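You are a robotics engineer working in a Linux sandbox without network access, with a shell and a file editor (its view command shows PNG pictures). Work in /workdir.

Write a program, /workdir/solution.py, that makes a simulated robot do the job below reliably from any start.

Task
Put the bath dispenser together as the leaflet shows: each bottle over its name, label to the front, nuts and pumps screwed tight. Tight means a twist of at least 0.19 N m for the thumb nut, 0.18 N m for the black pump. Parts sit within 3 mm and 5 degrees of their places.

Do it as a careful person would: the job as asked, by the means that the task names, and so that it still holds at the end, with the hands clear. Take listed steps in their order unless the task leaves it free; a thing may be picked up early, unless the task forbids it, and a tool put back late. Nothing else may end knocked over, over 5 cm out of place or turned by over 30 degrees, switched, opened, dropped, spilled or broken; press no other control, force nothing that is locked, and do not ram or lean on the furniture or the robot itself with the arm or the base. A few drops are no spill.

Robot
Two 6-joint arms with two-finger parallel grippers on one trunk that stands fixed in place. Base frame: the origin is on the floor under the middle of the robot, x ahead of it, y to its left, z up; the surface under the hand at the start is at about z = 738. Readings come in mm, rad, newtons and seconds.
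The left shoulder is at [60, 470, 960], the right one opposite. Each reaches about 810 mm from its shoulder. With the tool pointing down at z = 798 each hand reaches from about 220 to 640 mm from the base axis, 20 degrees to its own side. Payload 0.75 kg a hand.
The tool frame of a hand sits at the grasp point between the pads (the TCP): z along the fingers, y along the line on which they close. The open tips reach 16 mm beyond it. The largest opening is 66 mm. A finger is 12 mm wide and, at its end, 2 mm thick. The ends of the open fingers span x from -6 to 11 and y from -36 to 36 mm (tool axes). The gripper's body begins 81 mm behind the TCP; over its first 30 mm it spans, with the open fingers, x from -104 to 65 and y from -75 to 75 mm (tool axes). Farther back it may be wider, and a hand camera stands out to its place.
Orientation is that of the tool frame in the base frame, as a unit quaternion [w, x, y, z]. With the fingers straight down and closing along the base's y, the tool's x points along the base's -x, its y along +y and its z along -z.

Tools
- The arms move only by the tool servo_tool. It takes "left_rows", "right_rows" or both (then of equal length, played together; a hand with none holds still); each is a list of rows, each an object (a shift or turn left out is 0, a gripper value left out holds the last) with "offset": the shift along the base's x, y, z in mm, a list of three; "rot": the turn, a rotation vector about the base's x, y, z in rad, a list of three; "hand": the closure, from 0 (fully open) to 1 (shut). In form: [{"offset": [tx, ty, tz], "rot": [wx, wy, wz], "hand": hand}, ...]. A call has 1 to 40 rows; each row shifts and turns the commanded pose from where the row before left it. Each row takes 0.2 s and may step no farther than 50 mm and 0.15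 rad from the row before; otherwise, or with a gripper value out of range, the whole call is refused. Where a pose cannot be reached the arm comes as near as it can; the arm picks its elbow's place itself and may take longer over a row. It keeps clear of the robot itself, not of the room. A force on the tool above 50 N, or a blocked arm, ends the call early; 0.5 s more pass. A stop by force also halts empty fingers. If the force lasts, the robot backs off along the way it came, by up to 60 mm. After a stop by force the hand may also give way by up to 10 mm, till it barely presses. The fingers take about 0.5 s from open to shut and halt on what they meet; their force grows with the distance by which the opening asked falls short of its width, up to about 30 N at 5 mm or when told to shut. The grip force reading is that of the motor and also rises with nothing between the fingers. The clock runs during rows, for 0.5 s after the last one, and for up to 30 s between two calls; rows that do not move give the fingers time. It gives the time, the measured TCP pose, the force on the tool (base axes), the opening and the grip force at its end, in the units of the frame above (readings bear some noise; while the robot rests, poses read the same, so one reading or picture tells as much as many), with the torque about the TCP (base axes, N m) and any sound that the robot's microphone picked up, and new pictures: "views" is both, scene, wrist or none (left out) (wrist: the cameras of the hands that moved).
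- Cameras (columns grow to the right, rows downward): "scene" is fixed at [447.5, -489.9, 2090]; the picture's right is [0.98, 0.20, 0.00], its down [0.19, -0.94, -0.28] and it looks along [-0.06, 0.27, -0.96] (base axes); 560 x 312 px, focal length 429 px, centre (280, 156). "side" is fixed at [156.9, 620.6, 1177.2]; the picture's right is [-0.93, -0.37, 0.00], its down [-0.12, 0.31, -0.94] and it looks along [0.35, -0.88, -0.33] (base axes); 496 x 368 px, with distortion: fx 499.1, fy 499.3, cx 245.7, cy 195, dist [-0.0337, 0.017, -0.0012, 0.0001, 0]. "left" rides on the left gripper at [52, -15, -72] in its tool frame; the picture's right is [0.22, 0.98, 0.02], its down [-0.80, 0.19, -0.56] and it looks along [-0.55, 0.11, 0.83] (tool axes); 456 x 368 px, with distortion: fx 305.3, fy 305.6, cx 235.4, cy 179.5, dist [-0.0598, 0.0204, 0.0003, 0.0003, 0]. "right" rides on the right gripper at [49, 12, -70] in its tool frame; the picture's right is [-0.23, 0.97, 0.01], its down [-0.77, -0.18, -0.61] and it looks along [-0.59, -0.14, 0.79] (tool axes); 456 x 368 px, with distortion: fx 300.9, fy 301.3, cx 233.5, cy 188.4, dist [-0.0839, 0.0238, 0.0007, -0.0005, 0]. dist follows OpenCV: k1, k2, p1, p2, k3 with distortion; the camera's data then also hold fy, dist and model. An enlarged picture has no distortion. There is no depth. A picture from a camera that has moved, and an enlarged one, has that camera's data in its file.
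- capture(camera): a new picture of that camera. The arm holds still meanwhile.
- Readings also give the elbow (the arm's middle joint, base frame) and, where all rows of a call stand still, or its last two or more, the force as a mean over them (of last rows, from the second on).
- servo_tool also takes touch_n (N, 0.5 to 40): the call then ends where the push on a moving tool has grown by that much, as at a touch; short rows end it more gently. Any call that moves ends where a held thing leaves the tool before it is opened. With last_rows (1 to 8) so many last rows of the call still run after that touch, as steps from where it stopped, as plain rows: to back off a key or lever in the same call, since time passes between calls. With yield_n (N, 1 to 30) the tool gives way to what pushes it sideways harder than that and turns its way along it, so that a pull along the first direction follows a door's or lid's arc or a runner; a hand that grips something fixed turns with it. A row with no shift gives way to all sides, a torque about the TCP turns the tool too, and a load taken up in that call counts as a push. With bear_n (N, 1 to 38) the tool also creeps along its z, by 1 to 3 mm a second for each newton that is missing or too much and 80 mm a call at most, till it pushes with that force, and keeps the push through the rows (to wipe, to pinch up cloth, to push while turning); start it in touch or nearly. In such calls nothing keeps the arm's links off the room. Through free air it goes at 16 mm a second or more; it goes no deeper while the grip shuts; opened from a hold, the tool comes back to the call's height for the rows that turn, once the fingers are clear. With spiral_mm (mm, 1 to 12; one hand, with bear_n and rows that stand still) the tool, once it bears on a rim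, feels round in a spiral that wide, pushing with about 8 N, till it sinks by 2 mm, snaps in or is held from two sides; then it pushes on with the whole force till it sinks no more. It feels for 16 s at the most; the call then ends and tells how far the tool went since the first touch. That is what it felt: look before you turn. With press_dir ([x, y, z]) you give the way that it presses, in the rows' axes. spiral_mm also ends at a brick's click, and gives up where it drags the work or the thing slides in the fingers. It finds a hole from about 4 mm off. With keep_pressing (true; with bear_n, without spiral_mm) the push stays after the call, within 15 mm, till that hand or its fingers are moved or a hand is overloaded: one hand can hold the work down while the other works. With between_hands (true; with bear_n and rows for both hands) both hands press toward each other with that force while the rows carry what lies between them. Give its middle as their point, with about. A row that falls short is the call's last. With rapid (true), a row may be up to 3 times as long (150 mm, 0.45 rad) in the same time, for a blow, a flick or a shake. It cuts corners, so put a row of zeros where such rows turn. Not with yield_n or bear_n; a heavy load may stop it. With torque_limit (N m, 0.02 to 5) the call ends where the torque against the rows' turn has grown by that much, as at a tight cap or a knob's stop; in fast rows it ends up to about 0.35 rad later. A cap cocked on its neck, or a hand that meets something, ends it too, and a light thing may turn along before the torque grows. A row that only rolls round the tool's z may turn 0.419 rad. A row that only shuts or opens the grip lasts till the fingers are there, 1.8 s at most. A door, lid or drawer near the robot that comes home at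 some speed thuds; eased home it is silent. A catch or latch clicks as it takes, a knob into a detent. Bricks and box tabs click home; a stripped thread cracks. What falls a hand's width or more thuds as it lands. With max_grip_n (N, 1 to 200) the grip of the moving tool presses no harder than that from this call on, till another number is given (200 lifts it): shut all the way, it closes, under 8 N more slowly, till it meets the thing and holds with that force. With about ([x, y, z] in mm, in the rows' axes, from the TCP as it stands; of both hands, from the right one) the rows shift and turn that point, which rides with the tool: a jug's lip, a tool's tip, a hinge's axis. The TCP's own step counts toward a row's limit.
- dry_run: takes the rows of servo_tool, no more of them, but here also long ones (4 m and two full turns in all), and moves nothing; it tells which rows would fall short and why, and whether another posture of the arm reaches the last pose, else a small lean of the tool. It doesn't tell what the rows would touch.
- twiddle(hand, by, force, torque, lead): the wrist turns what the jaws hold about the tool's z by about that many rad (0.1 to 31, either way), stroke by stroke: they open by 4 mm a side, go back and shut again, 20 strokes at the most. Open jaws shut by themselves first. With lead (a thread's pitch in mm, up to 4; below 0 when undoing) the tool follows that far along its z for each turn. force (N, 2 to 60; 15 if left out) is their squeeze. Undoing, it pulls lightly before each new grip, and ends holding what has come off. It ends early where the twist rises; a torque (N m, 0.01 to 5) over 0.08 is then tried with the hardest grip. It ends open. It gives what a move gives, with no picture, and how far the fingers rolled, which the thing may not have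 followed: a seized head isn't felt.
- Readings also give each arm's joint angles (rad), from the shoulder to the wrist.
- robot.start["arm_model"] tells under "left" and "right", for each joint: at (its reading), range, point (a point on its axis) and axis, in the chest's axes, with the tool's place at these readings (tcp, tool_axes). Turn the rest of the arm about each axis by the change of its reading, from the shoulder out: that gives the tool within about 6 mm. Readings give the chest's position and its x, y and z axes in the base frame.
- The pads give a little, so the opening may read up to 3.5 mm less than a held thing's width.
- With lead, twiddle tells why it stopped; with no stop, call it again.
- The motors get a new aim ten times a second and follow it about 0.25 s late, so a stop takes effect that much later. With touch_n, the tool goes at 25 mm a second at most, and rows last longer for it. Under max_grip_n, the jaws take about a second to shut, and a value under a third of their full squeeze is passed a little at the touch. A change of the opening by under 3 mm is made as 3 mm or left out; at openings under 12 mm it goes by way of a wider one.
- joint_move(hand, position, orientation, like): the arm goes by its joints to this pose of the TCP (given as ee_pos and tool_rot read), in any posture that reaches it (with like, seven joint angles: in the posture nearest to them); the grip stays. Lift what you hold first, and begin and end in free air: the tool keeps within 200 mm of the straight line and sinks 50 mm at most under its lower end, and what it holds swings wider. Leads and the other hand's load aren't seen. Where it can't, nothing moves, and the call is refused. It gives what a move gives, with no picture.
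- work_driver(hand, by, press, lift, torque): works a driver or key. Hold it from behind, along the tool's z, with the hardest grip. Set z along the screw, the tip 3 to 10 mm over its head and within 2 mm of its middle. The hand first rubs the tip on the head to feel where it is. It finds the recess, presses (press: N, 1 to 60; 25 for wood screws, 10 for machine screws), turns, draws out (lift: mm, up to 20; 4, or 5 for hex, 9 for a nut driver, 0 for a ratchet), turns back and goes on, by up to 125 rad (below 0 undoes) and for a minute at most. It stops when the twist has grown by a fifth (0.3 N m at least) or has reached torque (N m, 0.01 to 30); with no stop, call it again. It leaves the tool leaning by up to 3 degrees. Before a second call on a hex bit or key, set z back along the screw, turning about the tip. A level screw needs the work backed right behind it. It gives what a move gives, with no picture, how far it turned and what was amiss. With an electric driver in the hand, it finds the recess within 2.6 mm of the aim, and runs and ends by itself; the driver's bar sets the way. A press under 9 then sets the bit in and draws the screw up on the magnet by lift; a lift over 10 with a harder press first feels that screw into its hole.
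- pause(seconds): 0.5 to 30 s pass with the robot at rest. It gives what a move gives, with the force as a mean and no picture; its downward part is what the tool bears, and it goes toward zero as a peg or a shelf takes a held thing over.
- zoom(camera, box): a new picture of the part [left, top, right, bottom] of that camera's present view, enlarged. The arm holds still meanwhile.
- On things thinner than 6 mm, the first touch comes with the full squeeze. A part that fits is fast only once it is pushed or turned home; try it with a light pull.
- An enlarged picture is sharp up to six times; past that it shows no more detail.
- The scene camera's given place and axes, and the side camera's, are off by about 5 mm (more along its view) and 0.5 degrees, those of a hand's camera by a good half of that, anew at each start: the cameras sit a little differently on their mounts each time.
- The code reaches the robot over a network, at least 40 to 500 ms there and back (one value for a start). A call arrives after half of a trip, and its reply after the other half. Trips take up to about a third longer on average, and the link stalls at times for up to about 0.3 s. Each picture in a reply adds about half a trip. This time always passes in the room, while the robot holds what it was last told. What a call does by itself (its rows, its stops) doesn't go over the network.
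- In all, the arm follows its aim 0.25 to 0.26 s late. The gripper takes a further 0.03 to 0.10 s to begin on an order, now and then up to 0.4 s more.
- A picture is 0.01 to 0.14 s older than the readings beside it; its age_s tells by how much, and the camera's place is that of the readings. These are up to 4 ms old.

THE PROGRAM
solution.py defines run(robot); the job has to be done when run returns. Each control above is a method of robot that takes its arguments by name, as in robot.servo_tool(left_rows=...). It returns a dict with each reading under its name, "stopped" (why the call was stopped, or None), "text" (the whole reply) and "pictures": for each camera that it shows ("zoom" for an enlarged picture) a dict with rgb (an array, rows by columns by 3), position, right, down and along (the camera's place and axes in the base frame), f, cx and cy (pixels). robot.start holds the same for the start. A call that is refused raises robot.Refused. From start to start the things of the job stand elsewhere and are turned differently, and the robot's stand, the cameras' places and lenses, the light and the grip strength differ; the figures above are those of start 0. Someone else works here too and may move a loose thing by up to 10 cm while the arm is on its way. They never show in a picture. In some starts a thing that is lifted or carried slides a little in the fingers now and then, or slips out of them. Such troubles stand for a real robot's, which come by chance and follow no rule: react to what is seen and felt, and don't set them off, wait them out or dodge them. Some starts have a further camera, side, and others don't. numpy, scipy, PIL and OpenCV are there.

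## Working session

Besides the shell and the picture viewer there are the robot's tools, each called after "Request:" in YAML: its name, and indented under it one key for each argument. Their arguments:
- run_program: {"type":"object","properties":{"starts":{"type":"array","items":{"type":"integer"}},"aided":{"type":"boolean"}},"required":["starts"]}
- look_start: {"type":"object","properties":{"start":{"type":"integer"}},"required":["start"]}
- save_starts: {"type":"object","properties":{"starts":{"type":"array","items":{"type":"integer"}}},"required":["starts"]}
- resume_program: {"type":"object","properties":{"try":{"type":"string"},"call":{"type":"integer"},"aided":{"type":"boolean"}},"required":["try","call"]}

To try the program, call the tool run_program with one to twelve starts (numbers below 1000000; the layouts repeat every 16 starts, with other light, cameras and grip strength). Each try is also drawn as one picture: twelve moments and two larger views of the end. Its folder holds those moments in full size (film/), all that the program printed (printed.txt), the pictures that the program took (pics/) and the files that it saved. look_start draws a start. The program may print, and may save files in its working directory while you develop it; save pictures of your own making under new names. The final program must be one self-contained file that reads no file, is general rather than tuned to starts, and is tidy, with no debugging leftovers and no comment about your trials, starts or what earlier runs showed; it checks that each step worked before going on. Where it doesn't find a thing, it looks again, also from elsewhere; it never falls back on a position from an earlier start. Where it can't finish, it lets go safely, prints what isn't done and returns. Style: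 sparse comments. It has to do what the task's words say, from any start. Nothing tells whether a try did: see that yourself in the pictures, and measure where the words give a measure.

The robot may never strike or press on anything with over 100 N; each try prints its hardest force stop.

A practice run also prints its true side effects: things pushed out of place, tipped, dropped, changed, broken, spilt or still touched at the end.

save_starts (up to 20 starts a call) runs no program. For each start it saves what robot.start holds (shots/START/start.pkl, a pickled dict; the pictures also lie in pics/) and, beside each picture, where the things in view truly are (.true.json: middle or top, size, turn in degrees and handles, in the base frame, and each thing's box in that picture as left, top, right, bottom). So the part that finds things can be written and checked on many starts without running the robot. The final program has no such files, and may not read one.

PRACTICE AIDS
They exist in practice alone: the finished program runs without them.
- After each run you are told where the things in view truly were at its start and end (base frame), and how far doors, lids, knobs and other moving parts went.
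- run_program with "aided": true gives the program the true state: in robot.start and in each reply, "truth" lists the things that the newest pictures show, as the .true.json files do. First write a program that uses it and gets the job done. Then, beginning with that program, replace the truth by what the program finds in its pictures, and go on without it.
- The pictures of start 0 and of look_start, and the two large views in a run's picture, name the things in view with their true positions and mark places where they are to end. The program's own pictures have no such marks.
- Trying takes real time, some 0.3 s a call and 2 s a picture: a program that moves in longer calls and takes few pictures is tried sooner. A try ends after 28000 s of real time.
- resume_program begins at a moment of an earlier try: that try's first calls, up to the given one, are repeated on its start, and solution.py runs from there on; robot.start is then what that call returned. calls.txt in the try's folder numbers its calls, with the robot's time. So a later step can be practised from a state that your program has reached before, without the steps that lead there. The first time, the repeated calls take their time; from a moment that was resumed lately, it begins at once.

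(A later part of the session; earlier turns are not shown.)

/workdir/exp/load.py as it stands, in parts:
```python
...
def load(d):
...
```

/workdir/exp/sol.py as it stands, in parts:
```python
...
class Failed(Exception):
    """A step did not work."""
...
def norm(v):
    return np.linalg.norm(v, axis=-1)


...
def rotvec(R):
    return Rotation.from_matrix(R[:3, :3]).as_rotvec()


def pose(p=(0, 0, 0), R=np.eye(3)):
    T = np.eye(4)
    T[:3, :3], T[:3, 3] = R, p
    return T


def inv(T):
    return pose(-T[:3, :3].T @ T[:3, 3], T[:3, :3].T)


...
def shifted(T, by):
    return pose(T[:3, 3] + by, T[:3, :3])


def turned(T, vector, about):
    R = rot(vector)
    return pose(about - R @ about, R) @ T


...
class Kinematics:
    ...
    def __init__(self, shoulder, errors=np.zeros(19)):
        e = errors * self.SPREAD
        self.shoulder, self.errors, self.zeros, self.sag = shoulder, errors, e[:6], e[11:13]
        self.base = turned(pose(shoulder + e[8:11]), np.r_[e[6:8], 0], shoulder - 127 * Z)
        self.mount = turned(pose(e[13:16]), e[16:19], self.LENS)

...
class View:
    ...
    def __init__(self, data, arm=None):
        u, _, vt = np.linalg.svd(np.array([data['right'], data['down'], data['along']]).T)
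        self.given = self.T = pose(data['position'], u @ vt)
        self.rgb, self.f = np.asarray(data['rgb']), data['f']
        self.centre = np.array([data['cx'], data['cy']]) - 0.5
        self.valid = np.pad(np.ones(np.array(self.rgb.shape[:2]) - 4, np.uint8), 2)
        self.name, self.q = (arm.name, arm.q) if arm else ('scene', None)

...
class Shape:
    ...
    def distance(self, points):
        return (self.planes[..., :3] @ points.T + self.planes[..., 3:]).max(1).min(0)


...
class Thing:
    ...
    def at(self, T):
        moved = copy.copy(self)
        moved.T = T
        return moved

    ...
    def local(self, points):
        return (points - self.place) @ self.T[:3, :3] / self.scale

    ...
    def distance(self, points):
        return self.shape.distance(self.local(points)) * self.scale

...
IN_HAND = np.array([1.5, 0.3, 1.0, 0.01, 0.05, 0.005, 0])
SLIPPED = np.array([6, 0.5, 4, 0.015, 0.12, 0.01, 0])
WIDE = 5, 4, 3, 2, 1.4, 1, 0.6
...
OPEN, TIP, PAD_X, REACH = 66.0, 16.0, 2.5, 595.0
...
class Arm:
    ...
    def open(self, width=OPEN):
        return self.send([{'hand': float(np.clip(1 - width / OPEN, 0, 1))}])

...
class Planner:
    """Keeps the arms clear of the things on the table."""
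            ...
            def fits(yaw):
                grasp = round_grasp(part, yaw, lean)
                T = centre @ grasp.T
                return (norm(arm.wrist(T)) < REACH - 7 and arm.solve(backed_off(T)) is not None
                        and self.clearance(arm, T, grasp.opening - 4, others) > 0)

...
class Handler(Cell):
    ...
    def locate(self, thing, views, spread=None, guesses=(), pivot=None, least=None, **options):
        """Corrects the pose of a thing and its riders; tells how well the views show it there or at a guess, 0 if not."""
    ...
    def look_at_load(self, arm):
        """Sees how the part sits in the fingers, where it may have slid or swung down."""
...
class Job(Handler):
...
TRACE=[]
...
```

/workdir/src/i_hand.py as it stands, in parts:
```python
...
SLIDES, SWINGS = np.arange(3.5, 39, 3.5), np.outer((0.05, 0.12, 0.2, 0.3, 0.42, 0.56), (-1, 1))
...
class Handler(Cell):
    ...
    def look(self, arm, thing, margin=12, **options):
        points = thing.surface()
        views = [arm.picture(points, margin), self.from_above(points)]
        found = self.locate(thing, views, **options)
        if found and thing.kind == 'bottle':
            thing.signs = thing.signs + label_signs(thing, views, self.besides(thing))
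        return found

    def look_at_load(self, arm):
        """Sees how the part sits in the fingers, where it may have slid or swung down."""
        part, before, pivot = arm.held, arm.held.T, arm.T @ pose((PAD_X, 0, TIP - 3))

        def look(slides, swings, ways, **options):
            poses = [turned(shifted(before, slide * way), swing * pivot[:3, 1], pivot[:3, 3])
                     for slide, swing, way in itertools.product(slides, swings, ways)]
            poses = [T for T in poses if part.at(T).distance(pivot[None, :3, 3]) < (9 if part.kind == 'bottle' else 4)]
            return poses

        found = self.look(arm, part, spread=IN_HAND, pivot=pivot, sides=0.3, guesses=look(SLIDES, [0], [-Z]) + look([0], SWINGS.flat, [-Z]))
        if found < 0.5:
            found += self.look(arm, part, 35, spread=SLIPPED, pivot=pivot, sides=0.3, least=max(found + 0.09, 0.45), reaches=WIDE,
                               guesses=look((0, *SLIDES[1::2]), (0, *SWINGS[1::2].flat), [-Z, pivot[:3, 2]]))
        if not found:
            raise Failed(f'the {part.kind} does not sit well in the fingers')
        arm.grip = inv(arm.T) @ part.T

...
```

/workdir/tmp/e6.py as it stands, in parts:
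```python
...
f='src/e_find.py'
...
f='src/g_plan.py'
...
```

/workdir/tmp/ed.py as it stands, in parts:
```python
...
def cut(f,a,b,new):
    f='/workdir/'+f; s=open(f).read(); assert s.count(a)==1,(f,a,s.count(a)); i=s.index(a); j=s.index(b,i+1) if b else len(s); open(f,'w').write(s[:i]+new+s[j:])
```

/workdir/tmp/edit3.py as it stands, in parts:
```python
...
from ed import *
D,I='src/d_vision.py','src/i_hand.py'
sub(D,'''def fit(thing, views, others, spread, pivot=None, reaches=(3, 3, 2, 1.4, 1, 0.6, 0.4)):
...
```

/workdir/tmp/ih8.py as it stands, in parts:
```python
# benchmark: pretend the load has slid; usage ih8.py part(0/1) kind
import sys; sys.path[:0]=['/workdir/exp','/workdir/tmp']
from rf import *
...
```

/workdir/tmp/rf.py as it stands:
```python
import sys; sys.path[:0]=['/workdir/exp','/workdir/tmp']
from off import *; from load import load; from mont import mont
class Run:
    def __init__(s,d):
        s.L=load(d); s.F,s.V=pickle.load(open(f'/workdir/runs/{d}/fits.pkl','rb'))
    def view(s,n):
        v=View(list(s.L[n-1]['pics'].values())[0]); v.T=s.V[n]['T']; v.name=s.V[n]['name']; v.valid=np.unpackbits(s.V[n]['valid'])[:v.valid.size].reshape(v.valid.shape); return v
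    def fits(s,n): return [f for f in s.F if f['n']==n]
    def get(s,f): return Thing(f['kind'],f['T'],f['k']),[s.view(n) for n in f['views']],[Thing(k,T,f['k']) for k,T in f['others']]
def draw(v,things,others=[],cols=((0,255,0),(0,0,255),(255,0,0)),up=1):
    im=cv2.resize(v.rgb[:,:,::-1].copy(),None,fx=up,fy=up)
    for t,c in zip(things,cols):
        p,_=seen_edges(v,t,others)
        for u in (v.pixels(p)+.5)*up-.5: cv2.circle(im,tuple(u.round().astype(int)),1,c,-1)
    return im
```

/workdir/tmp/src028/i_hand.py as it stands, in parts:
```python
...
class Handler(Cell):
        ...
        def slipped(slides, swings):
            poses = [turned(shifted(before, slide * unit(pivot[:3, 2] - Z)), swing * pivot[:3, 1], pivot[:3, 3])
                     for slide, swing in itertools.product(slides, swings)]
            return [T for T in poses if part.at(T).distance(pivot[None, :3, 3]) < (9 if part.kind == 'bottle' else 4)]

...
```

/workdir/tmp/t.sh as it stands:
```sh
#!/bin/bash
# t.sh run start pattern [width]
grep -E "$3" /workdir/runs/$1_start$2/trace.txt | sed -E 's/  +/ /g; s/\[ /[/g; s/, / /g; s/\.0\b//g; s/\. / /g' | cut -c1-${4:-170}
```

```bash
cd /workdir && cat src/g_plan.py
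```

```text
# ---------------------------------------------------------------- planning

LIFT = dict(bottle=38, plate=36, nut=20, pump=110)
DETOUR = dict(bottle=0.5, plate=1.2, nut=0.5, pump=0.8)
BACK_OFF, MARGINS, TABLE_EDGE = 45, (8, 5, 2.5), 210
TRUNK_FRONT, TRUNK_TOP = 185, 845
LEANS = np.radians(np.arange(-50, 51, 5))
AROUND, ASKEW = np.radians(np.arange(0, 360, 15)), (0, -0.15, 0.15, -0.3, 0.3)
GRID, STEPS = 25, np.array([step for step in itertools.product((-1, 0, 1), repeat=3) if any(step)])


def upright(thing):
    return tilt_of(thing.T) < 0.12


class Grasp:
    """A tool pose in a part's frame, with the lowest corner of the fingertips at the given spot."""

    def __init__(self, part, spot, yaw, lean, width, side=0.0, cost=0.0, in_hole=False, drags=False):
        R = tool_axes(yaw, lean, side)
        middle = part.scale * np.array(spot) + Z * (3 * np.cos(lean) + 5.5 * abs(np.sin(lean)))
        self.T = pose(middle - R @ (PAD_X, 0, TIP - 3), R)
        self.width, self.lean, self.in_hole, self.exact = width * part.scale, lean, in_hole, not (in_hole or side)
        self.opening, self.askew = min(OPEN, self.width + 16), 0.0
        self.lift = 0 if drags else LIFT[part.kind] * part.scale
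        self.cost = cost + 2 * lean ** 2 + 0.5 * max(-lean, 0) + 4 * abs(side)

    @property
    def grip(self):
        """The part's pose in the tool's frame once it is held."""
        return inv(self.T) @ pose(R=rot(Z * self.askew))

    def spares(self, part, margin=1.5):
        """Whether the fingers pass a pump's spout."""
        if part.kind != 'pump':
            return True
        T = part.T @ self.T
        shut, spread = [apply(T, fingers(width, np.linspace(0, 0.8, 12)).reshape(-1, 3))
                        for width in (self.width - 2, self.opening - 2)]
        swept = np.concatenate([shut] + [spread + (backed_off(T, by) - T)[:3, 3] for by in (12, 24, 36)])
        return Thing('spout', part.T, part.scale).distance(swept).min() > margin


def round_grasp(part, yaw, lean):
    low, width = (5, 25) if part.kind == 'nut' else (6, 32)
    return Grasp(part, (0, 0, low - 4 * abs(lean)), yaw, lean, width)


def lying_grasp(part, yaw, lean, askew=0.0):
    """A bottle that is taken askew rolls square with the fingers."""
    z, width = dict(bottle=(62, 50), nut=(10, 25), pump=(9, 32))[part.kind]
    grasp = Grasp(part, (0, 0, 0), yaw + askew, lean, width * (1 + abs(askew) / 4))
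    grasp.T[:3, 3] = Z * z * part.scale - grasp.T[:3, :3] @ (PAD_X, 0, TIP - 2.5 - 5 * np.sin(lean) ** 4)
    grasp.cost, grasp.askew = 4 * wrap(lean, PI / 4) ** 2 + 0.6 * np.cos(lean) ** 2, askew
    return grasp


def plate_grasps(plate, lean, raised):
    """By its sides near the middle, or at one end with a finger in the hole."""
    sides, low, steep = (0, -0.13, 0.13) if raised else (0,), -5 if raised else 0.5, max(abs(lean) - 0.45, 0)
    spots = [(x, 0) for x in (0, -16, 16, -26, 26, 36, -44, 44)] + [(-36, by * side) for side in sides for by in (1, 2)]
    return ([[Grasp(plate, (x * np.cos(yaw), 0, low), yaw, lean, 44, side, abs(x) / 120 + 1.8 * (side != 0)) for yaw in (0, PI)]
             for x, side in dict.fromkeys(spots)]
            + [[Grasp(plate, (x, 5 * np.sin(lean) * np.sin(yaw), max(low, 8 * steep - 5)), yaw, lean, 56, side,
                      2 + 12 * steep ** 2, in_hole=True)]
               for x, yaw, side in itertools.product((-111, 111), (-PI / 2, PI / 2), sides) if steep < 0.3])


def grasps(part, raised=False):
    """Families of grasps that the part's symmetry makes alike."""
    if part.kind == 'plate':
        return [family for lean in LEANS for family in plate_grasps(part, lean, raised)]
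    yaws = np.radians(np.arange(0, 360, 5))
    if tilt_of(part.T) > 0.6:
        leans = np.radians(np.outer((1, -1), (0, 20, 35, 45, 55, 65, 78, 90, 102, 115, 125, 135, 145, 160, 179))).flat
        if part.kind == 'bottle':
            return [[lying_grasp(part, yaw, lean, askew) for askew in ASKEW] for lean in leans for yaw in AROUND[::6]]
        return [[lying_grasp(part, yaw, lean) for yaw in yaws] for lean in leans]
    if part.kind == 'bottle':
        return ([[Grasp(part, (0, 0, 82), yaw, lean, 50)] for yaw in AROUND[::6] for lean in np.r_[LEANS, 0.96, 1.05, 1.13]]
                + [[Grasp(part, (0, 0, 112), yaw, lean, 23, cost=3)] for yaw in AROUND for lean in np.r_[LEANS, 0.96, 1.05]])
    return [[round_grasp(part, yaw, lean) for yaw in yaws] for lean in np.r_[LEANS, 0.96, 1.05]]


def backed_off(T, by=BACK_OFF):
    way = Z - T[:3, 2]
    return shifted(T, way * by / way[2])


Way = collections.namedtuple('Way', 'cost arm grasp end family')
Sweep = collections.namedtuple('Sweep', 'arm lean yaws')


class Planner:
    """Keeps the arms clear of the things on the table."""

    def __init__(self):
        self.things, self.table, self.arms = [], Calibration.ROUGH_TABLE, {}
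        self.margin, self.farthest, self.holes = MARGINS[0], 600.0, []

    def every(self, kind):
        return [t for t in self.things if t.kind == kind]

    def besides(self, *things):
        return [t for t in self.things if t not in things]

    def room(self, body, things):
        """Least distance of some balls from the table, the trunk, the things and the leaflet that leans behind them."""
        x, _, z, radius = body.T
        gaps = z - self.table, np.maximum(x - TRUNK_FRONT, z - TRUNK_TOP), self.farthest + 25 + 0.6 * (z - self.table) - x
        least = np.min(gaps - radius)
        for thing in things:
            near = norm(body[:, :3] - thing.place) < (260 if thing.kind != 'nut' else 90)
            if near.any():
                least = min(least, (thing.distance(body[near, :3]) - body[near, 3]).min())
        return least

    def room_with_load(self, arm, q):
        body = arm.body(q, arm.width)
        if arm.held:
            load = arm.held.at(arm.kin.tool(q) @ arm.grip).surface()
            body = np.r_[body, np.c_[load, np.zeros(len(load))]]
        return self.room(body, self.besides(arm.held))

    def hand_room(self, arm, q, opening, things, padding=0.0):
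        body = arm.body(q, opening)
        body[:, 2] = np.maximum(body[:, 2], self.table + 5)
        body[:, 3] += padding * (body[:, 3] > 0)
        return self.room(body, things)

    def clearance(self, arm, T, opening, things):
        q = arm.solve(T, 0.06)
        return -1.0 if q is None else self.hand_room(arm, q, opening, things, self.margin - 2) - 2

    def holding(self, arm, spot, spare=-1.0):
        """The tool's pose that has the load, as it is held now, at the spot; None without reach or room for it."""
        T = spot @ inv(arm.grip)
        for tip in 0, 0.02, 0.04, 0.06:
            tipped = turned(T, tip * np.cross(level(heading(arm.wrist(T))), Z), spot[:3, 3])
            q = arm.solve(tipped, -0.04)
            if q is not None and self.hand_room(arm, q, arm.width + 6, self.besides(arm.held)) > spare:
                return tipped
        return None

    def ease(self, arm, grasp, part, at):
        """How well the arm can take the part from this pose, or leave it there; 0 if it cannot."""
        T, others = at @ grasp.T, self.besides(part)
        if T[2, 2] > -0.4 or abs(T[2, 1]) > 0.6:
            return 0.0
        lifted, backed = shifted(T, Z * grasp.lift), backed_off(T)
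        if any(arm.solve(p, 0.06) is None for p in (lifted, T, backed)) or not grasp.spares(part.at(at), self.margin / 2):
            return 0.0
        if part.kind != 'plate' and apply(T, fingers(grasp.opening))[..., 2].min() < self.table - 2:
            return 0.0
        least = 8.0
        for tool, opening, rise in [(between(T, backed, s), grasp.opening, 0) for s in (0, 0.4, 1)] + [
                (T, grasp.width + 6, 0), (lifted, grasp.width + 6, grasp.lift)]:
            itself = [] if grasp.in_hole else [part.at(shifted(at, Z * rise))]
            least = min(least, self.clearance(arm, tool, opening, others))
            if least <= 0 or self.clearance(arm, tool, opening, itself) <= 0:
                return 0.0
        q = arm.solve(T)
        return 50 + least - abs(q[5]) - 4 * abs(q[3]) - 60 * abs(T[2, 1])

    def best_way(self, arm, family, part, at):
        ease, grasp = max(((self.ease(arm, grasp, part, at), grasp) for grasp in family), key=lambda pair: pair[0])
        return grasp if ease > 0 else None

    def ways(self, part, start, end, families):
        """Arms and grasps that carry the part, the cheapest first, each with the pose in which it then ends."""
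        def cost(family, arm):
            taking, leaving = [min(arm.strain(T @ grasp.T, part.at(T)) for grasp in family[:2]) for T in (start, end)]
            return family[0].cost + 3 * taking + 0.8 * max(leaving - 0.8, 0)

        for family, arm in sorted(itertools.product(families, self.arms.values()), key=lambda pair: cost(*pair)):
            last = self.best_way(arm, [grasp for grasp in family if start is end or not grasp.askew], part, end)
            first = last and (last if start is end else self.best_way(arm, family, part, start))
            if first:
                yield Way(cost(family, arm) + 8 * abs(first.askew), arm, first, end @ last.T @ first.grip, family)

    def usable(self, part, T, families, count):
        return [way.family for way in itertools.islice(self.ways(part, T, T, families), count)]

    def elbow_room(self, part):
        """The widest of the margins with which the part can be taken, or 0."""
        for self.margin in MARGINS:
            if self.usable(part, part.T, grasps(part), 1):
                return self.margin
        return 0

    def hemmed_in(self, part, other, T):
        """Whether the part would be harder to take with the other one at T."""
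        now, before = self.elbow_room(part), other.T
        other.T = T
        later, other.T = self.elbow_room(part), before
        return later < now

    def free_spots(self, part, R):
        """Poses on the table for the part turned as R, well apart and in reach of both arms."""
        spots = np.array([[x, y, 0] for x in range(275, 441, 15) for y in range(-210, 211, 15)])
        model = part.resting(R, self.table)
        points = model.surface()
        points = (spots[:, None] + points[::len(points) // 30]).reshape(-1, 3)
        room = np.min([t.distance(points) for t in self.besides(part)] + [points[:, 0] - TABLE_EDGE], 0)
        room = room.reshape(len(spots), -1).min(1)
        far = np.max([norm((spots - arm.kin.shoulder)[:, :2]) for arm in self.arms.values()], 0)
        chosen = []
        for i in np.argsort(np.maximum(far, 560) - 2 * np.minimum(room, 70)):
            if room[i] > 28 and all(norm(spots[i] - other) > 60 for other in chosen):
                chosen.append(spots[i])
        return [shifted(model.T, spot) for spot in chosen[:5]]

    def spread_out(self, part, R, step):
        spots = [self.free_spots(part, rot(Z * yaw) @ R) for yaw in AROUND[::step]]
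        return [T for row in itertools.zip_longest(*spots) for T in row if T is not None]

    def stopovers(self, part):
        """Poses in which a part can be left standing to be taken anew, the best first."""
        step = dict(bottle=2, plate=1, nut=24).get(part.kind)
        return self.spread_out(part, np.eye(3), step) if step else []

    def free_holes(self, arm):
        holes = [hole for hole in self.every('block')[0].point(self.holes)
                 if all(t.distance(hole[None] + 15 * Z) > 20 for t in self.every('pump') if t is not arm.held)]
        spots = [pose(hole, rot(Z * yaw)) for hole in holes for yaw in AROUND]
        return sorted(spots, key=lambda T: np.abs(arm.kin.joints(T @ inv(arm.grip))) @ (0, 0, 0, 4, 0, 1))

    def refuge(self, arm, spot, anyhow=False):
        """The spot, or else another one, at which the load can be left as it is held now."""
        def others():
            if not anyhow:
                yield from self.free_holes(arm) if part.kind == 'pump' else self.free_spots(part, spot[:3, :3])
                yield from self.stopovers(part)
            yield from self.spread_out(part, part.T[:3, :3], 3)

        def suits(T, spare):
            return all(self.holding(arm, shifted(T, Z * rise), spare) is not None for rise in (0, lift + 4))

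        part, lift = arm.held, LIFT[arm.held.kind] * arm.held.scale
        if not anyhow and suits(spot, 0):
            return spot
        return next((T for T in others() if suits(T, 4)), spot)

    def next_leg(self, part, goal):
        """The next leg of a part's way to its goal; with no goal, or if it has fallen, to where it can stand."""
        families = grasps(part, part.place[2] > self.table + 9)
        usual = self.plans if goal is not None and upright(part) else self.rightings
        choices = [(usual, margin) for margin in MARGINS]
        if part.kind == 'plate':
            choices = [(method, margin) for margin in MARGINS for method in (usual, self.drags)]
        elif part.kind == 'pump' and upright(part):
            choices += [(self.rightings, margin) for margin in MARGINS]
        for method, self.margin in choices:
            plans = method(part, families, goal)
            if plans:
                return min(plans, key=lambda plan: plan[0])[1]
        raise Failed(f'the {part.kind} is out of reach')

    def way(self, part, start, end, families):
        return next(self.ways(part, start, end, families), None)

    def plans(self, part, families, goal):
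        """Costs and first legs of ways to the goal, straight or by a stopover."""
        straight, detour = self.way(part, part.T, goal, [f for f in families if f[0].exact]), DETOUR[part.kind]
        plans = [(straight.cost, straight)] if straight else []
        if straight and straight.cost < detour:
            return plans
        firsts = self.usable(part, part.T, families, 20)
        lasts = self.usable(part, goal, [f for f in grasps(part) if f[0].exact], 30)
        for rank, spot in enumerate(self.stopovers(part)):
            first = self.way(part, part.T, spot, firsts)
            last = first and self.way(part, first.end, goal, lasts)
            if last:
                turn = norm(rotvec(last.end @ inv(first.end))) + norm(rotvec(part.T @ inv(first.end)))
                plans.append((detour + 0.4 * first.cost + last.cost + 0.02 * turn + 0.002 * rank, first))
            if len(plans) > 24:
                break
        return plans

    def rightings(self, part, families, goal):
        """Costs and first legs of ways that stand the part up, if need be after laying it down another way."""
        def legs(start, spots, count):
            usable = self.usable(part, start, families, 40) if count > 2 else families
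            ways = filter(None, (self.way(part, start, spot, usable) for spot in spots))
            return [(way.cost + 0.004 * rank + 0.3 * abs(way.arm.kin.joints(way.end @ way.grasp.T)[3]), way)
                    for rank, way in enumerate(itertools.islice(ways, count))]

        spots = [goal] if part.kind == 'pump' else self.stopovers(part)
        plans = legs(part.T, spots, 24)
        if plans or part.kind == 'plate' or upright(part) and part.kind != 'pump':
            return plans
        up = heading(part.T[2])
        on_side = rot(-Y * PI / 2) @ rot(Z * (wrap(up, PI / 2) * (part.kind == 'bottle') - up))
        for cost, first in legs(part.T, self.spread_out(part, on_side, 1), 24):
            plans += [(cost + more + 0.3 * abs(last.arm.kin.joints(first.end @ last.grasp.T)[3]), first)
                      for more, last in legs(first.end, spots, 2)]
        return plans or legs(part.T, self.spread_out(part, part.T[:3, :3], 6), 8)

    def drags(self, plate, families, _):
        """Costs and legs of short pulls by one end that bring the plate within reach."""
        rest, raised, plans = self.every('rest')[0], plate.place[2] > self.table + 9, []
        ends = [[Grasp(plate, (-x * np.cos(yaw), 0, -2 if raised else 0.5), yaw, lean, 44, side, drags=True)]
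                for x, yaw, lean, side in itertools.product((100, 124), (0, PI), LEANS, (0, -0.15, 0.15) if raised else (0,))]
        ends = self.usable(plate, plate.T, ends, 20)
        for shift, swivel in itertools.product(range(-96, 97, 12), (0, -0.1, 0.1, -0.2, 0.2)):
            moved = plate.at(turned(plate.T, Z * swivel, plate.place) @ pose(X * shift))
            if (not raised or abs(rest.local(moved.place)[0]) < 42) and all(
                    t.distance(moved.surface()).min() > 6 for t in self.besides(plate, rest)):
                first = self.way(plate, plate.T, moved.T, ends)
                last = first and self.way(plate, moved.T, moved.T, families)
                if last:
                    plans.append((0.4 * first.cost + last.cost + 0.01 * abs(shift) + 2 * abs(swivel), first))
        return plans

    def sweeps(self, part):
        """Arms, leans and falling runs of tool yaws along which a seated part can be turned."""
        others, centre, found, self.margin = self.besides(part), pose(part.place), [], MARGINS[0]
        for lean, arm in itertools.product(np.radians([0, 8, 15, 20, 25, 30, 35, 40]), self.arms.values()):
            def fits(yaw):
                grasp = round_grasp(part, yaw, lean)
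                T = centre @ grasp.T
                return (norm(arm.wrist(T)) < REACH - 7 and arm.solve(backed_off(T)) is not None
                        and self.clearance(arm, T, grasp.opening - 4, others) > 0)

            yaws = heading(part.place - arm.kin.shoulder) + np.radians(np.arange(165, -166, -5))
            runs = [list(run) for good, run in itertools.groupby(yaws, fits) if good]
            found += [Sweep(arm, lean, np.array(run)) for run in runs if len(run) > 7]
        return found

    @staticmethod
    def best_stroke(part, sweeps, longest, worth):
        """The sweep and the yaws of the stroke of most worth in which the fingers pass the spout, even if they slip."""
        strokes = [(sweep, sweep.yaws[first:first + longest]) for sweep in sweeps for first in range(len(sweep.yaws) - 4)]
        for margin, slip in (5, 4), (3, 2), (1.5, 1):
            for sweep, yaws in sorted(strokes, key=lambda stroke: -worth(*stroke)):
                if all(round_grasp(part, yaw - yaw_of(part.T), sweep.lean).spares(part, margin) for yaw in yaws[:slip]):
                    return sweep, yaws
        raise Failed(f'the {part.kind} cannot be turned')

    def long_stroke(self, part, sweeps, last_arm):
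        def worth(sweep, yaws):
            return (len(yaws) + 0.01 * len(sweep.yaws)) * (1 - sweep.lean) * (1 + 0.6 * (sweep.arm is last_arm))

        return self.best_stroke(part, sweeps, 44, worth)

    def short_stroke(self, part, sweeps, last, side):
        """A stroke near the posture in which the arm is least stretched, where it feels a twist best."""
        def worth(sweep, yaws):
            off = abs(yaws.mean() - heading(part.place - sweep.arm.kin.shoulder) - 0.2 * side)
            stretch = norm(sweep.arm.wrist(pose(part.place) @ round_grasp(part, yaws.mean(), sweep.lean).T))
            return len(yaws) + 0.3 * (sweep is last) + (sweep.arm is last.arm) - off - 3 * sweep.lean - max(stretch - 555, 0) / 30

        return self.best_stroke(part, sweeps, 9 if part.kind == 'nut' else 6, worth)

    def crossing(self, arm, a, b):
        """Joint angles from a to b that swing round the shoulder and keep a load upright where they can."""
        plain = np.linspace(a, b, int(np.abs((b - a) * (2, 2, 1.5, 1, 1, 0.6)).max() / 0.07) + 2)
        if arm.held is None:
            return list(plain)
        A, B = arm.kin.tool(a), arm.kin.tool(b)
        u, v = A[:3, 3] - arm.kin.shoulder, B[:3, 3] - arm.kin.shoulder
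        reach, path = max(norm(arm.wrist(A)), norm(arm.wrist(B)), 570), []
        for s in np.linspace(0, 1, len(plain)):
            T = arm.midway(a, b, s)
            out = level(heading(u) + s * (heading(v) - heading(u))) * ((1 - s) * norm(u[:2]) + s * norm(v[:2]))
            T[:2, 3] = (arm.kin.shoulder + out)[:2]
            path.append(arm.solve(arm.pulled_in(T, reach), -0.25))
        if any(q is None for q in path) or np.abs(np.diff(path, axis=0)).max() > 0.4:
            return list(plain)
        return list(np.clip(path, Q_MIN, Q_MAX))

    def haul(self, arm):
        """The shortest free shift over the table that brings a heavy load to where the shoulder can lift it."""
        best = arm.strain(arm.T), 0 * Z
        for aside in 0, -0.4, 0.4, -0.8, 0.8:
            for length in range(10, 240, 10):
                shift = -length * level(arm.q[0] + aside)
                T = shifted(arm.T, shift + 10 * Z)
                if arm.solve(T, 0.06) is None or self.room_with_load(arm, arm.solve(T)) < 7:
                    break
                best = min(best, (arm.strain(T) + 0.001 * length, shift), key=lambda pair: pair[0])
        return best[1]

    def low_route(self, arm, goal):
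        """Joint angles that carry a load low over the table, round things rather than over them, or None."""
        start, last = arm.kin.tool(arm.q), arm.kin.joints(goal)
        shift = (goal - start)[:3, 3]
        end, height = np.round(shift / GRID), arm.held.surface()[:, 2].min() - self.table
        if tilt_of(goal @ inv(start)) > 0.3 or not end[:2].any():
            return None

        @functools.lru_cache(None)
        def state(*cell):
            gone, ahead = norm(cell[:2]), norm(end[:2] - cell[:2])
            share = np.clip(1.2 * gone / (gone + ahead) - 0.1, 0, 1)
            T = arm.midway(arm.q, last, share)
            T[:3, 3] = start[:3, 3] + GRID * np.array(cell) + share * (shift - GRID * end)
            q = arm.solve(T, 0.03 if gone and ahead else -0.05)
            return q, -1 if q is None else self.room_with_load(arm, q), arm.strain(T)

        def passable(a, b):
            (p, *_), (q, room, strain) = state(*a), state(*b)
            at_an_end = a[:2] == b[:2] and a[:2] in ((0, 0), tuple(end[:2]))
            return (room > (1 if at_an_end else 15) and np.abs(q - p)[3] < 0.5
                    and (q[1] >= p[1] or strain <= arm.strain(start))
                    and (at_an_end or min(state(*a)[1], state(*np.add(a, b) / 2)[1]) > 15))

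        queue, seen = [(0.0, 0.0, [(0, 0, 0)] * 2)], set()
        while queue and len(seen) < 700:
            _, cost, cells = heapq.heappop(queue)
            cell = cells[-1]
            if cell in seen or not passable(*cells[-2:]):
                continue
            if cell == tuple(end):
                return [state(*c)[0] for a, b in zip(cells, cells[1:]) for c in (np.add(a, b) / 2, b)]
            seen.add(cell)
            toll = 1 + (height + GRID * cell[2]) / 40 + max(28 - state(*cell)[1], 0) / 4
            for step in STEPS:
                to, total = cell + step, cost + toll * norm(step * (1, 1, 0.5))
                if to[2] >= min(end[2], 0):
                    estimate = (2 + min(height, height + shift[2]) / 40) * norm(end - to)
                    heapq.heappush(queue, (total + estimate, total, cells + [tuple(to)]))
        return None

    def route(self, arm, goal):
        """Joint angles up, across and down to a pose, no higher than need be."""
        def room(q):
            return self.room_with_load(arm, q)

        start, best = arm.kin.tool(arm.q), (0, None)
        slack = min(room(arm.q), room(arm.kin.joints(goal)), 4) - 3
        heights = np.r_[np.arange(min(start[2, 3], goal[2, 3]), self.table + 380, 25), self.table + 380]
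        for within_reach, height in itertools.product((arm.pulled_in, arm.leaned_in), heights):
            a, b = [within_reach(shifted(T, Z * rise), max(norm(arm.wrist(T)) - 0.3 * rise, 570))
                    for T in (start, goal) for rise in [max(height - T[2, 3], 0)]]
            up, down = arm.line(start, a), arm.line(b, goal)
            across = arm.eased(self.crossing(arm, up[-1], arm.kin.joints(b)))
            if all(within_limits(q, -0.05) and room(q) > slack for q in up + down):
                least = min(map(room, across))
                if least > best[0]:
                    best = least, up + across + down
                if least > 22:
                    break
        if best[1] is None:
            raise Failed('no free way for the arm')
        return best[1]
```

```bash
cd /workdir && cat > /tmp/e1.py <<'EOF'
import sys; sys.path[:0]=['/workdir/tmp']
from ed import *
cut('src/i_hand.py', "        def look(slides, swings, ways, **options):", "        if not found:\n            raise Failed(f'the {part.kind} does not sit well", '''        def slipped(slides, swings, ways=(-Z,)):
            poses = [turned(shifted(before, slide * way), swing * pivot[:3, 1], pivot[:3, 3])
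                     for slide, swing, way in itertools.product(slides, swings, ways)]
            return [T for T in poses if part.at(T).distance(pivot[None, :3, 3]) < (9 if part.kind == 'bottle' else 4)]

        guesses = slipped(SLIDES, [0]) + slipped([0], SWINGS.flat)
        found = self.look(arm, part, spread=IN_HAND, pivot=pivot, sides=0.3, guesses=guesses)
        if found < 0.55:
            guesses = slipped((0, *SLIDES[1::2]), (0, *SWINGS[1::2].flat), (-Z, pivot[:3, 2]))
            found += self.look(arm, part, 35, spread=SLIPPED, pivot=pivot, sides=0.3, guesses=guesses, reaches=WIDE,
                               least=max(found + 0.09, 0.45))
''')
EOF
python3 /tmp/e1.py; cat tmp/ed.py; sed -n 58,82p src/i_hand.py; python3 build.py -; cat tmp/ih8.py; cat tmp/ih5.py
```

```text
def sub(f,a,b):
    f='/workdir/'+f; s=open(f).read(); assert s.count(a)==1,(f,a,s.count(a)); open(f,'w').write(s.replace(a,b))
def cut(f,a,b,new):
    f='/workdir/'+f; s=open(f).read(); assert s.count(a)==1,(f,a,s.count(a)); i=s.index(a); j=s.index(b,i+1) if b else len(s); open(f,'w').write(s[:i]+new+s[j:])
        views = [arm.picture(points, margin), self.from_above(points)]
        found = self.locate(thing, views, **options)
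        if found and thing.kind == 'bottle':
            thing.signs = thing.signs + label_signs(thing, views, self.besides(thing))
        return found

    def look_at_load(self, arm):
        """Sees how the part sits in the fingers, where it may have slid or swung down."""
        part, before, pivot = arm.held, arm.held.T, arm.T @ pose((PAD_X, 0, TIP - 3))

        def slipped(slides, swings, ways=(-Z,)):
            poses = [turned(shifted(before, slide * way), swing * pivot[:3, 1], pivot[:3, 3])
                     for slide, swing, way in itertools.product(slides, swings, ways)]
            return [T for T in poses if part.at(T).distance(pivot[None, :3, 3]) < (9 if part.kind == 'bottle' else 4)]

        guesses = slipped(SLIDES, [0]) + slipped([0], SWINGS.flat)
        found = self.look(arm, part, spread=IN_HAND, pivot=pivot, sides=0.3, guesses=guesses)
        if found < 0.55:
            guesses = slipped((0, *SLIDES[1::2]), (0, *SWINGS[1::2].flat), (-Z, pivot[:3, 2]))
            found += self.look(arm, part, 35, spread=SLIPPED, pivot=pivot, sides=0.3, guesses=guesses, reaches=WIDE,
                               least=max(found + 0.09, 0.45))
        if not found:
            raise Failed(f'the {part.kind} does not sit well in the fingers')
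        arm.grip = inv(arm.T) @ part.T

# benchmark: pretend the load has slid; usage ih8.py part(0/1) kind
import sys; sys.path[:0]=['/workdir/exp','/workdir/tmp']
from rf import *
import sol,types,glob
cv2.setNumThreads(1); rng=np.random.default_rng(1); kind=sys.argv[2]; res=[]
for d in sorted(glob.glob('/workdir/runs/02[6789]_start*'))[int(sys.argv[1])::2]:
  R=Run(d.split('/')[-1]); G=[list(g) for n,g in itertools.groupby([f for f in R.F if f['spread'][1]==0.3 and f['kind']==kind],key=lambda f:f['n'])]
  if not G or d[-2:] in('83','71'): continue
  for i in rng.permutation(len(G))[:int(sys.argv[3])]:
    f=max(G[i],key=lambda f:f['r'][0]+.065*(f is G[i][0])); t,vs,o=R.get(f); P=f['pivot']; true=t.T
    for s in (0,rng.uniform(3,22 if kind=='bottle' else 8)):
      t.T=shifted(true,Z*s); j=Job.__new__(Job); Planner.__init__(j); j.things=o+[t]; j.look=lambda arm,th,m=0,**k: j.locate(th,vs,**k)
      arm=types.SimpleNamespace(held=t,T=P@pose((-PAD_X,0,3-TIP))); sol.TRACE.clear(); t0=time.time()
      try: j.look_at_load(arm); e=norm(t.place-true[:3,3])
      except Failed: e=99
      sh=[float(l.split()[2]) for l in sol.TRACE if 'fit' in l]; res.append((s,e,sh[0],max(sh),time.time()-t0))
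      if e>2.5: print(d[-12:],f['n'],'s %.0f e %.1f'%(s,e),'own',sh[0],'best',max(sh),[str(l)[7:] for l in sol.TRACE if 'locate' in str(l)])
  del R
r=np.array(res); z=r[:,0]==0
print(len(r),'true share',np.percentile(r[z,2],[0,5,25,50]),'false share',np.percentile(r[~z,2],[50,75,95,100]),'gap',np.percentile((r[:,3]-r[:,2])[~z],[0,5,25,50]),'time',r[:,4].mean(),r[:,4].max())
import sys; sys.path[:0]=['/workdir/exp','/workdir/tmp']
from rf import *
import sol,types,glob
for d in sorted(glob.glob('/workdir/runs/02[67]_start*')):
  F,V=pickle.load(open(d+'/fits.pkl','rb')); ns=[n for n,g in itertools.groupby([f for f in F if f['spread'][1]==0.3],key=lambda f:f['n']) if max(f['r'][0] for f in g)<.52]
  if not ns: continue
  R=Run(d.split('/')[-1])
  for n in ns[:4]:
    f=R.fits(n)[0]; t,vs,o=R.get(f); t.T=f['T0']; P=f['pivot']
    j=Job.__new__(Job); Planner.__init__(j); j.things=o+[t]; j.look=lambda arm,th,m=0,**k: j.locate(th,vs,**k)
    arm=types.SimpleNamespace(held=t,T=P@pose((-PAD_X,0,3-TIP))); sol.TRACE.clear(); t0=time.time()
    try: j.look_at_load(arm)
    except Failed: pass
    print(d[-6:],n,[str(l)[7:] for l in sol.TRACE if 'locate' in str(l)],t.local(P[:3,3]).round(),round(time.time()-t0))
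```

```bash
cd /workdir && nproc; for k in nut pump; do (timeout 550 python3 tmp/ih8.py 0 $k 2 > tmp/o_$k.txt 2>&1 &) ; done; sleep 300; tail -n 30 tmp/o_nut.txt tmp/o_pump.txt | cut -c1-220
```

```text
2
==> tmp/o_nut.txt <==
/026_start36 557 s 5 e 3.0 own 0.89 best 0.89 ['nut 0.89 [-0.6 -2.6 -3.4 -0.8  0.1 -0. ]']
/026_start36 363 s 5 e 2.8 own 0.85 best 0.85 ['nut 0.85 [-2.7  0.3 -4.6  0.   0.2 -0. ]']
/026_start45 413 s 6 e 3.4 own 0.83 best 0.83 ['nut 0.83 [-1.5  2.7 -4.2  0.8  0.7 -0.1]']
/026_start45 416 s 5 e 2.8 own 0.93 best 0.93 ['nut 0.93 [-1.2  2.2 -3.4  0.7  0.6 -0. ]']
/026_start49 708 s 5 e 3.5 own 0.74 best 0.74 ['nut 0.74 [ 0.5  1.3 -2.  -0.7  0.3 -0. ]']
/026_start60 342 s 5 e 3.0 own 0.98 best 0.98 ['nut 0.98 [-1.1  2.3 -3.7  1.2  0.7 -0. ]']
28_start1000 398 s 6 e 3.7 own 0.79 best 0.79 ['nut 0.79 [-2.7 -0.5 -3.4 -0.6  1.4 -0. ]']
/029_start86 679 s 5 e 2.9 own 0.81 best 0.81 ['nut 0.81 [-1.2  0.3 -2.3  0.1  0.  -0. ]']
68 true share [0.84 0.85 0.9  0.93] false share [0.61 0.84 0.97 0.99] gap [0.   0.   0.   0.32] time 0.04069128106622135 0.0785830020904541

==> tmp/o_pump.txt <==
/027_start56 922 s 8 e 3.1 own 0.65 best 0.78 ['pump 0.78 [-0.8 -0.1 -4.6  0.4 -1.1  0. ]']
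68 true share [0.55 0.66 0.71 0.77] false share [0.67 0.74 0.83 0.87] gap [0.   0.   0.   0.08] time 0.5679958217284259 4.526102066040039
```

```bash
cd /workdir && cat > tmp/ih9.py <<'EOF'
import sys; sys.path[:0]=['/workdir/exp','/workdir/tmp']
from rf import *
import sol,glob
res=collections.defaultdict(list)
for d in sorted(glob.glob('/workdir/runs/02[6789]_start*')):
  try: F,V=pickle.load(open(d+'/fits.pkl','rb'))
  except Exception as e: continue
  for n,g in itertools.groupby([f for f in F if f['spread'][1]==0.3],key=lambda f:f['n']):
    g=list(g); f=max(g,key=lambda f:f['r'][0]+.065*(f is g[0]))
    if n==0: print(f.keys())
    P=f['pivot']; T0=g[0]['T0']; T1=f['T1'] if 'T1' in f else f['T']
    p=inv(T0)@P[:,3]; dd=(T1@p-T0@p)[:3]
    res[f['kind']].append(norm(dd))
    if norm(dd)>3: print(d[-12:],n,f['kind'],dd.round(1),np.degrees(norm(rotvec(T1@inv(T0)))).round(1),round(f['r'][0],2))
for k,v in res.items(): print(k,len(v),np.percentile(v,[50,90,97,100]).round(1))
EOF
python3 tmp/ih9.py 2>&1 | tail -60 | cut -c1-160
```

```text
/026_start36 125 bottle [ 0.2  0.3 -5. ] 0.6 0.68
/026_start36 251 bottle [ 0.1 -0.8 -4.2] 0.4 0.72
/026_start49 197 bottle [-0.1 -0.5 -8.4] 0.7 0.75
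/026_start50 122 bottle [ 0.4  0.2 -6.5] 0.3 0.73
/026_start50 217 bottle [ -1.5   1.  -39.7] 0.9 0.48
/026_start56 147 bottle [ 0.4 -0.  -3.9] 0.6 0.59
/026_start62 271 bottle [-0.1 -0.6 -5. ] 0.3 0.81
/026_start62 354 plate [ 0.2 -0.4 -4.1] 1.2 0.89
/027_start56 150 bottle [-0.2 -0.2 -3.4] 0.8 0.67
/027_start56 304 bottle [ 0.3  1.2 -5.4] 0.7 0.78
/027_start66 138 bottle [ 0.1  0.5 -5.5] 0.8 0.63
/027_start66 204 bottle [ -0.1   0.2 -12.6] 1.0 0.78
/027_start69 132 bottle [ 0.   0.  -6.2] 0.6 0.78
/027_start71 276 bottle [ 0.5 -0.7 -5.1] 1.5 0.62
/027_start79 669 pump [-3.2 -0.8  1.5] 0.2 0.78
/027_start79 986 pump [-3.4 -2.   2.1] 0.3 0.74
28_start1000 122 bottle [-0.5 -1.1 -5.6] 0.8 0.73
28_start1000 232 bottle [ 0.2  0.  -3.6] 0.5 0.59
28_start1002 156 bottle [ 2.4 -2.4  0.5] 0.1 0.76
28_start1002 186 bottle [-0.9 -0.1 -4. ] 1.0 0.57
28_start1002 301 plate [-0.9  0.4  2.9] 1.0 0.66
28_start1003 1493 nut [ 1.   2.4 -4.3] 0.1 0.83
28_start1004 125 bottle [ 0.1  0.1 -3.1] 0.5 0.7
28_start1006 203 bottle [-2.3  2.  -1. ] 0.7 0.57
28_start1006 206 bottle [  1.7  -1.7 -10.2] 4.6 0.62
28_start1008 119 bottle [-1.5  0.8 -3.9] 2.3 0.62
28_start1009 123 bottle [-0.1  0.4 -4.8] 1.3 0.67
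28_start1009 1160 pump [-4.  -3.1 -1.2] 4.9 0.73
/029_start82 281 bottle [ 0.5 -0.2 -6. ] 0.9 0.75
/029_start82 356 bottle [ 0.5  0.4 -6.2] 0.2 0.79
/029_start83 221 bottle [ 1.4  1.5 -4.6] 0.2 0.59
/029_start83 296 bottle [-1.6 -2.9 -2.2] 5.5 0.59
/029_start84 456 nut [-4.4  1.1 -3. ] 12.7 0.85
/029_start85 250 bottle [ -0.2   1.3 -31.1] 0.8 0.6
/029_start85 305 bottle [ 0.1  0.4 -5.8] 0.4 0.83
/029_start85 400 bottle [ 0.3  0.2 -5.8] 0.6 0.76
/029_start86 168 bottle [2.7 0.4 1.4] 0.2 0.87
/029_start86 253 bottle [ 0.5 -0.  -8.2] 0.5 0.82
/029_start86 373 plate [ 3.2  0.4 -0. ] 1.6 0.62
/029_start86 430 plate [3.3 0.7 2.2] 5.7 0.68
/029_start87 147 bottle [ 0.6  0.4 -3.5] 0.7 0.71
bottle 428 [ 0.9  2.3  5.6 39.8]
plate 167 [0.6 1.9 2.9 4.1]
nut 262 [0.4 0.9 1.5 5.4]
pump 349 [0.6 1.6 2.3 5.2]
```

```bash
cd /workdir && (timeout 550 python3 tmp/ih8.py 0 plate 2 > tmp/o_plate.txt 2>&1; tail -n 30 tmp/o_plate.txt | cut -c1-220)
```

```text
70 true share [0.62 0.64 0.72 0.78] false share [0.78 0.83 0.88 0.92] gap [0. 0. 0. 0.] time 0.34242640904017857 1.3361639976501465
```

```bash
cd /workdir && sed -i 's#02\[67\]_start#02[6789]_start#' tmp/ih5.py && timeout 560 python3 tmp/ih5.py 2>&1 | cut -c1-200
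```

```text
tart49 149 ['bottle 0.44 [-1.9 -1.3 -3.2 -0.9  0.9  0.2]', 'bottle 0.55 [13.   0.5 -3.   0.3 -7.3 -0.6]'] [-1. -0. 93.] 6
tart50 217 ['bottle 0.47 [-0.9  3.2 -4.2  0.9  0.4 -0.1]', 'bottle 0.0 LOST'] [ 0. -1. 90.] 7
tart71 119 ['bottle 0.53 [-0.3 -0.5 -0.8 -0.3  0.3 -0. ]', 'bottle 0.7 [-0.  -0.1 -0.1 -0.1  0.1 -0.1]'] [-0. -0. 86.] 5
tart71 213 ['bottle 0.43 [-0.8 -0.7 -0.  -0.5  0.9  0.2]', 'bottle 0.6 [  5.2  -0.9  -8.7  -0.4 -11.5   0.4]'] [13.  0. 96.] 4
tart71 216 ['bottle 0.4 [  1.6  -1.5 -14.1  -0.7  -0.7   0.4]', 'bottle 0.49 [  7.3  -0.1  -6.   -0.1 -15.5   0. ]'] [ 21.   0. 107.] 6
tart71 223 ['bottle 0.45 [ 0.5  0.2 -0.8 -0.1  1.5  0.1]', 'bottle 0.61 [ 23.7   0.4  -0.6   0.1 -13.2  -0.4]'] [-6. -0. 93.] 5
tart75 125 ['bottle 0.46 [ 0.6  0.4 -0.1  0.2 -0.1  0.1]', 'bottle 0.55 [ 0.1 -0.1 -0.  -0.1  0.   0.1]'] [-3. -0. 86.] 4
rt1001 173 ['bottle 0.47 [-2.7  0.3  0.2  0.1  0.1 -0. ]', 'bottle 0.56 [ 1.   0.1 -0.1 -0.  -0.9 -0.2]'] [ 2. -0. 86.] 5
tart83 286 ['bottle 0.38 [-1.   2.7 -0.3  1.4  0.2  0. ]', 'bottle 0.0 LOST'] [ 1. -3. 61.] 8
tart83 350 ['bottle 0.49 [-0.  -0.8  0.5 -0.3  0.1 -0.1]', 'bottle 0.62 [ -4.6 -44.2  21.9 -34.1   1.4  -1.1]'] [ 3. 16. 56.] 4
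tart83 356 ['bottle 0.34 [-0.2  0.2 -1.6  0.6  0.2 -0.3]', 'bottle 0.0 LOST'] [-0. -1. 62.] 7
tart83 365 ['bottle 0.0 LOST', 'bottle 0.53 [  2.  -39.9  21.7 -25.5  -2.    0.6]'] [ 1. 18. 53.] 4
```

```bash
cd /workdir && cat > tmp/ih10.py <<'EOF'
import sys; sys.path[:0]=['/workdir/exp','/workdir/tmp']
from rf import *
import sol,types,glob
R=Run(sys.argv[1])
for n in map(int,sys.argv[2:]):
    f=R.fits(n)[0]; t,vs,o=R.get(f); t.T=f['T0']; P=f['pivot']
    j=Job.__new__(Job); Planner.__init__(j); j.things=o+[t]; j.look=lambda arm,th,m=0,**k: j.locate(th,vs,**k)
    arm=types.SimpleNamespace(held=t,T=P@pose((-PAD_X,0,3-TIP))); sol.TRACE.clear(); t0=time.time()
    try: j.look_at_load(arm)
    except Failed: pass
    print(n,[str(l)[7:] for l in sol.TRACE if 'locate' in str(l)],t.local(P[:3,3]).round(),round(time.time()-t0))
EOF
python3 tmp/ih10.py 029_start83 119 124; tmp/t.sh 029 83 'LEG|TROUBLE|PECK|SEATED|FAULT|REFUGE|REFOUND' 170 | head -40
```

```text
119 ['bottle 0.64 [  0.4   0.  -21.9  -0.1   0.4   0.2]'] [ -0.  -0. 108.] 1
124 ['bottle 0.62 [  1.7  -0.2 -21.2  -0.   -0.1   0.1]'] [ -1.  -0. 108.] 2
95 131 FAULT bottle none
104 131 LEG bottle right lean 25 w 48.46 [0 0 84.51] [352.74 32.29 750.28] [501.29 0.61 764.27] tilt [0 0.] margin 8
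129 205 TROUBLE in carry something is under the hand
133 217 TROUBLE the arm was stopped on its way
134 217 REFUGE bottle True False [340.44 0.9 749.98] 2.06 0.1
159 290 REFOUND bottle 0.44 3 [494.31 -31.81 817.65] 78.81 0
166 336 REFOUND bottle 0.31 3 [448.41 -122.92 798.19] 85.17 0
172 378 REFOUND bottle 0.27 3 [430.67 -354.87 888.89] 100.08 0
178 405 REFOUND bottle 0.32 3 [490.52 -36.47 824.59] 8.97 0
184 429 REFOUND bottle 0.2 3 [365.47 -319.88 938.7 ] 49.6 1.59
194 476 REFOUND bottle 0.27 3 [540.63 111.7 833.43] 92.74 0
204 519 LEG bottle left lean 55 w 52.09 [-0.42 -1.37 59.08] [471.61 -95.61 803.44] [294.24 90.13 749.06] tilt [79 0.] margin 8
227 574 TROUBLE in carry something is under the hand
227 574 REFUGE bottle False False [315.73 -64.98 772.45] 77.41 0.04
234 598 TROUBLE something is under the hand
235 598 REFUGE bottle True False [316.49 -50.6 772.26] 79.73 0.14
258 664 REFOUND bottle 0.54 3 [345 19.84 814.52] 90.49 2.64
267 713 LEG bottle left lean 65 w 48.46 [-0 -2.6 58.87] [321.67 -44.6 814.91] [308.61 197.23 749.06] tilt [91 0.] margin 8
291 774 TROUBLE in carry something is under the hand
300 800 SEATED bottle [1.4 -0.5 0.9 -0.8 -0.2 1.6]
305 804 TROUBLE the bottle did not stay as it was put
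326 867 REFOUND bottle 0.53 3 [275.25 46.7 774.35] 90.66 1.14
334 910 LEG bottle left lean 65 w 50.28 [0.39 -2.57 58.87] [281.3 -22.35 774.18] [406.39 207.77 749.06] tilt [91 0.] margin 8
361 960 TROUBLE in carry something is under the hand
361 960 REFUGE bottle False False [299.77 142.2 775.87] 90.05 0.06
367 970 TROUBLE the bottle does not sit well in the fingers
368 970 REFUGE bottle True False [261.42 111.79 780.1 ] 93.2 0.3
 FAULT[:]=[RNG.choice(['none','refuse','once','twice'],p=[.4,.25,.1,.25]),0]; trace('FAULT',part.kind,FAULT[0]); _install2(self,part,spot)
```

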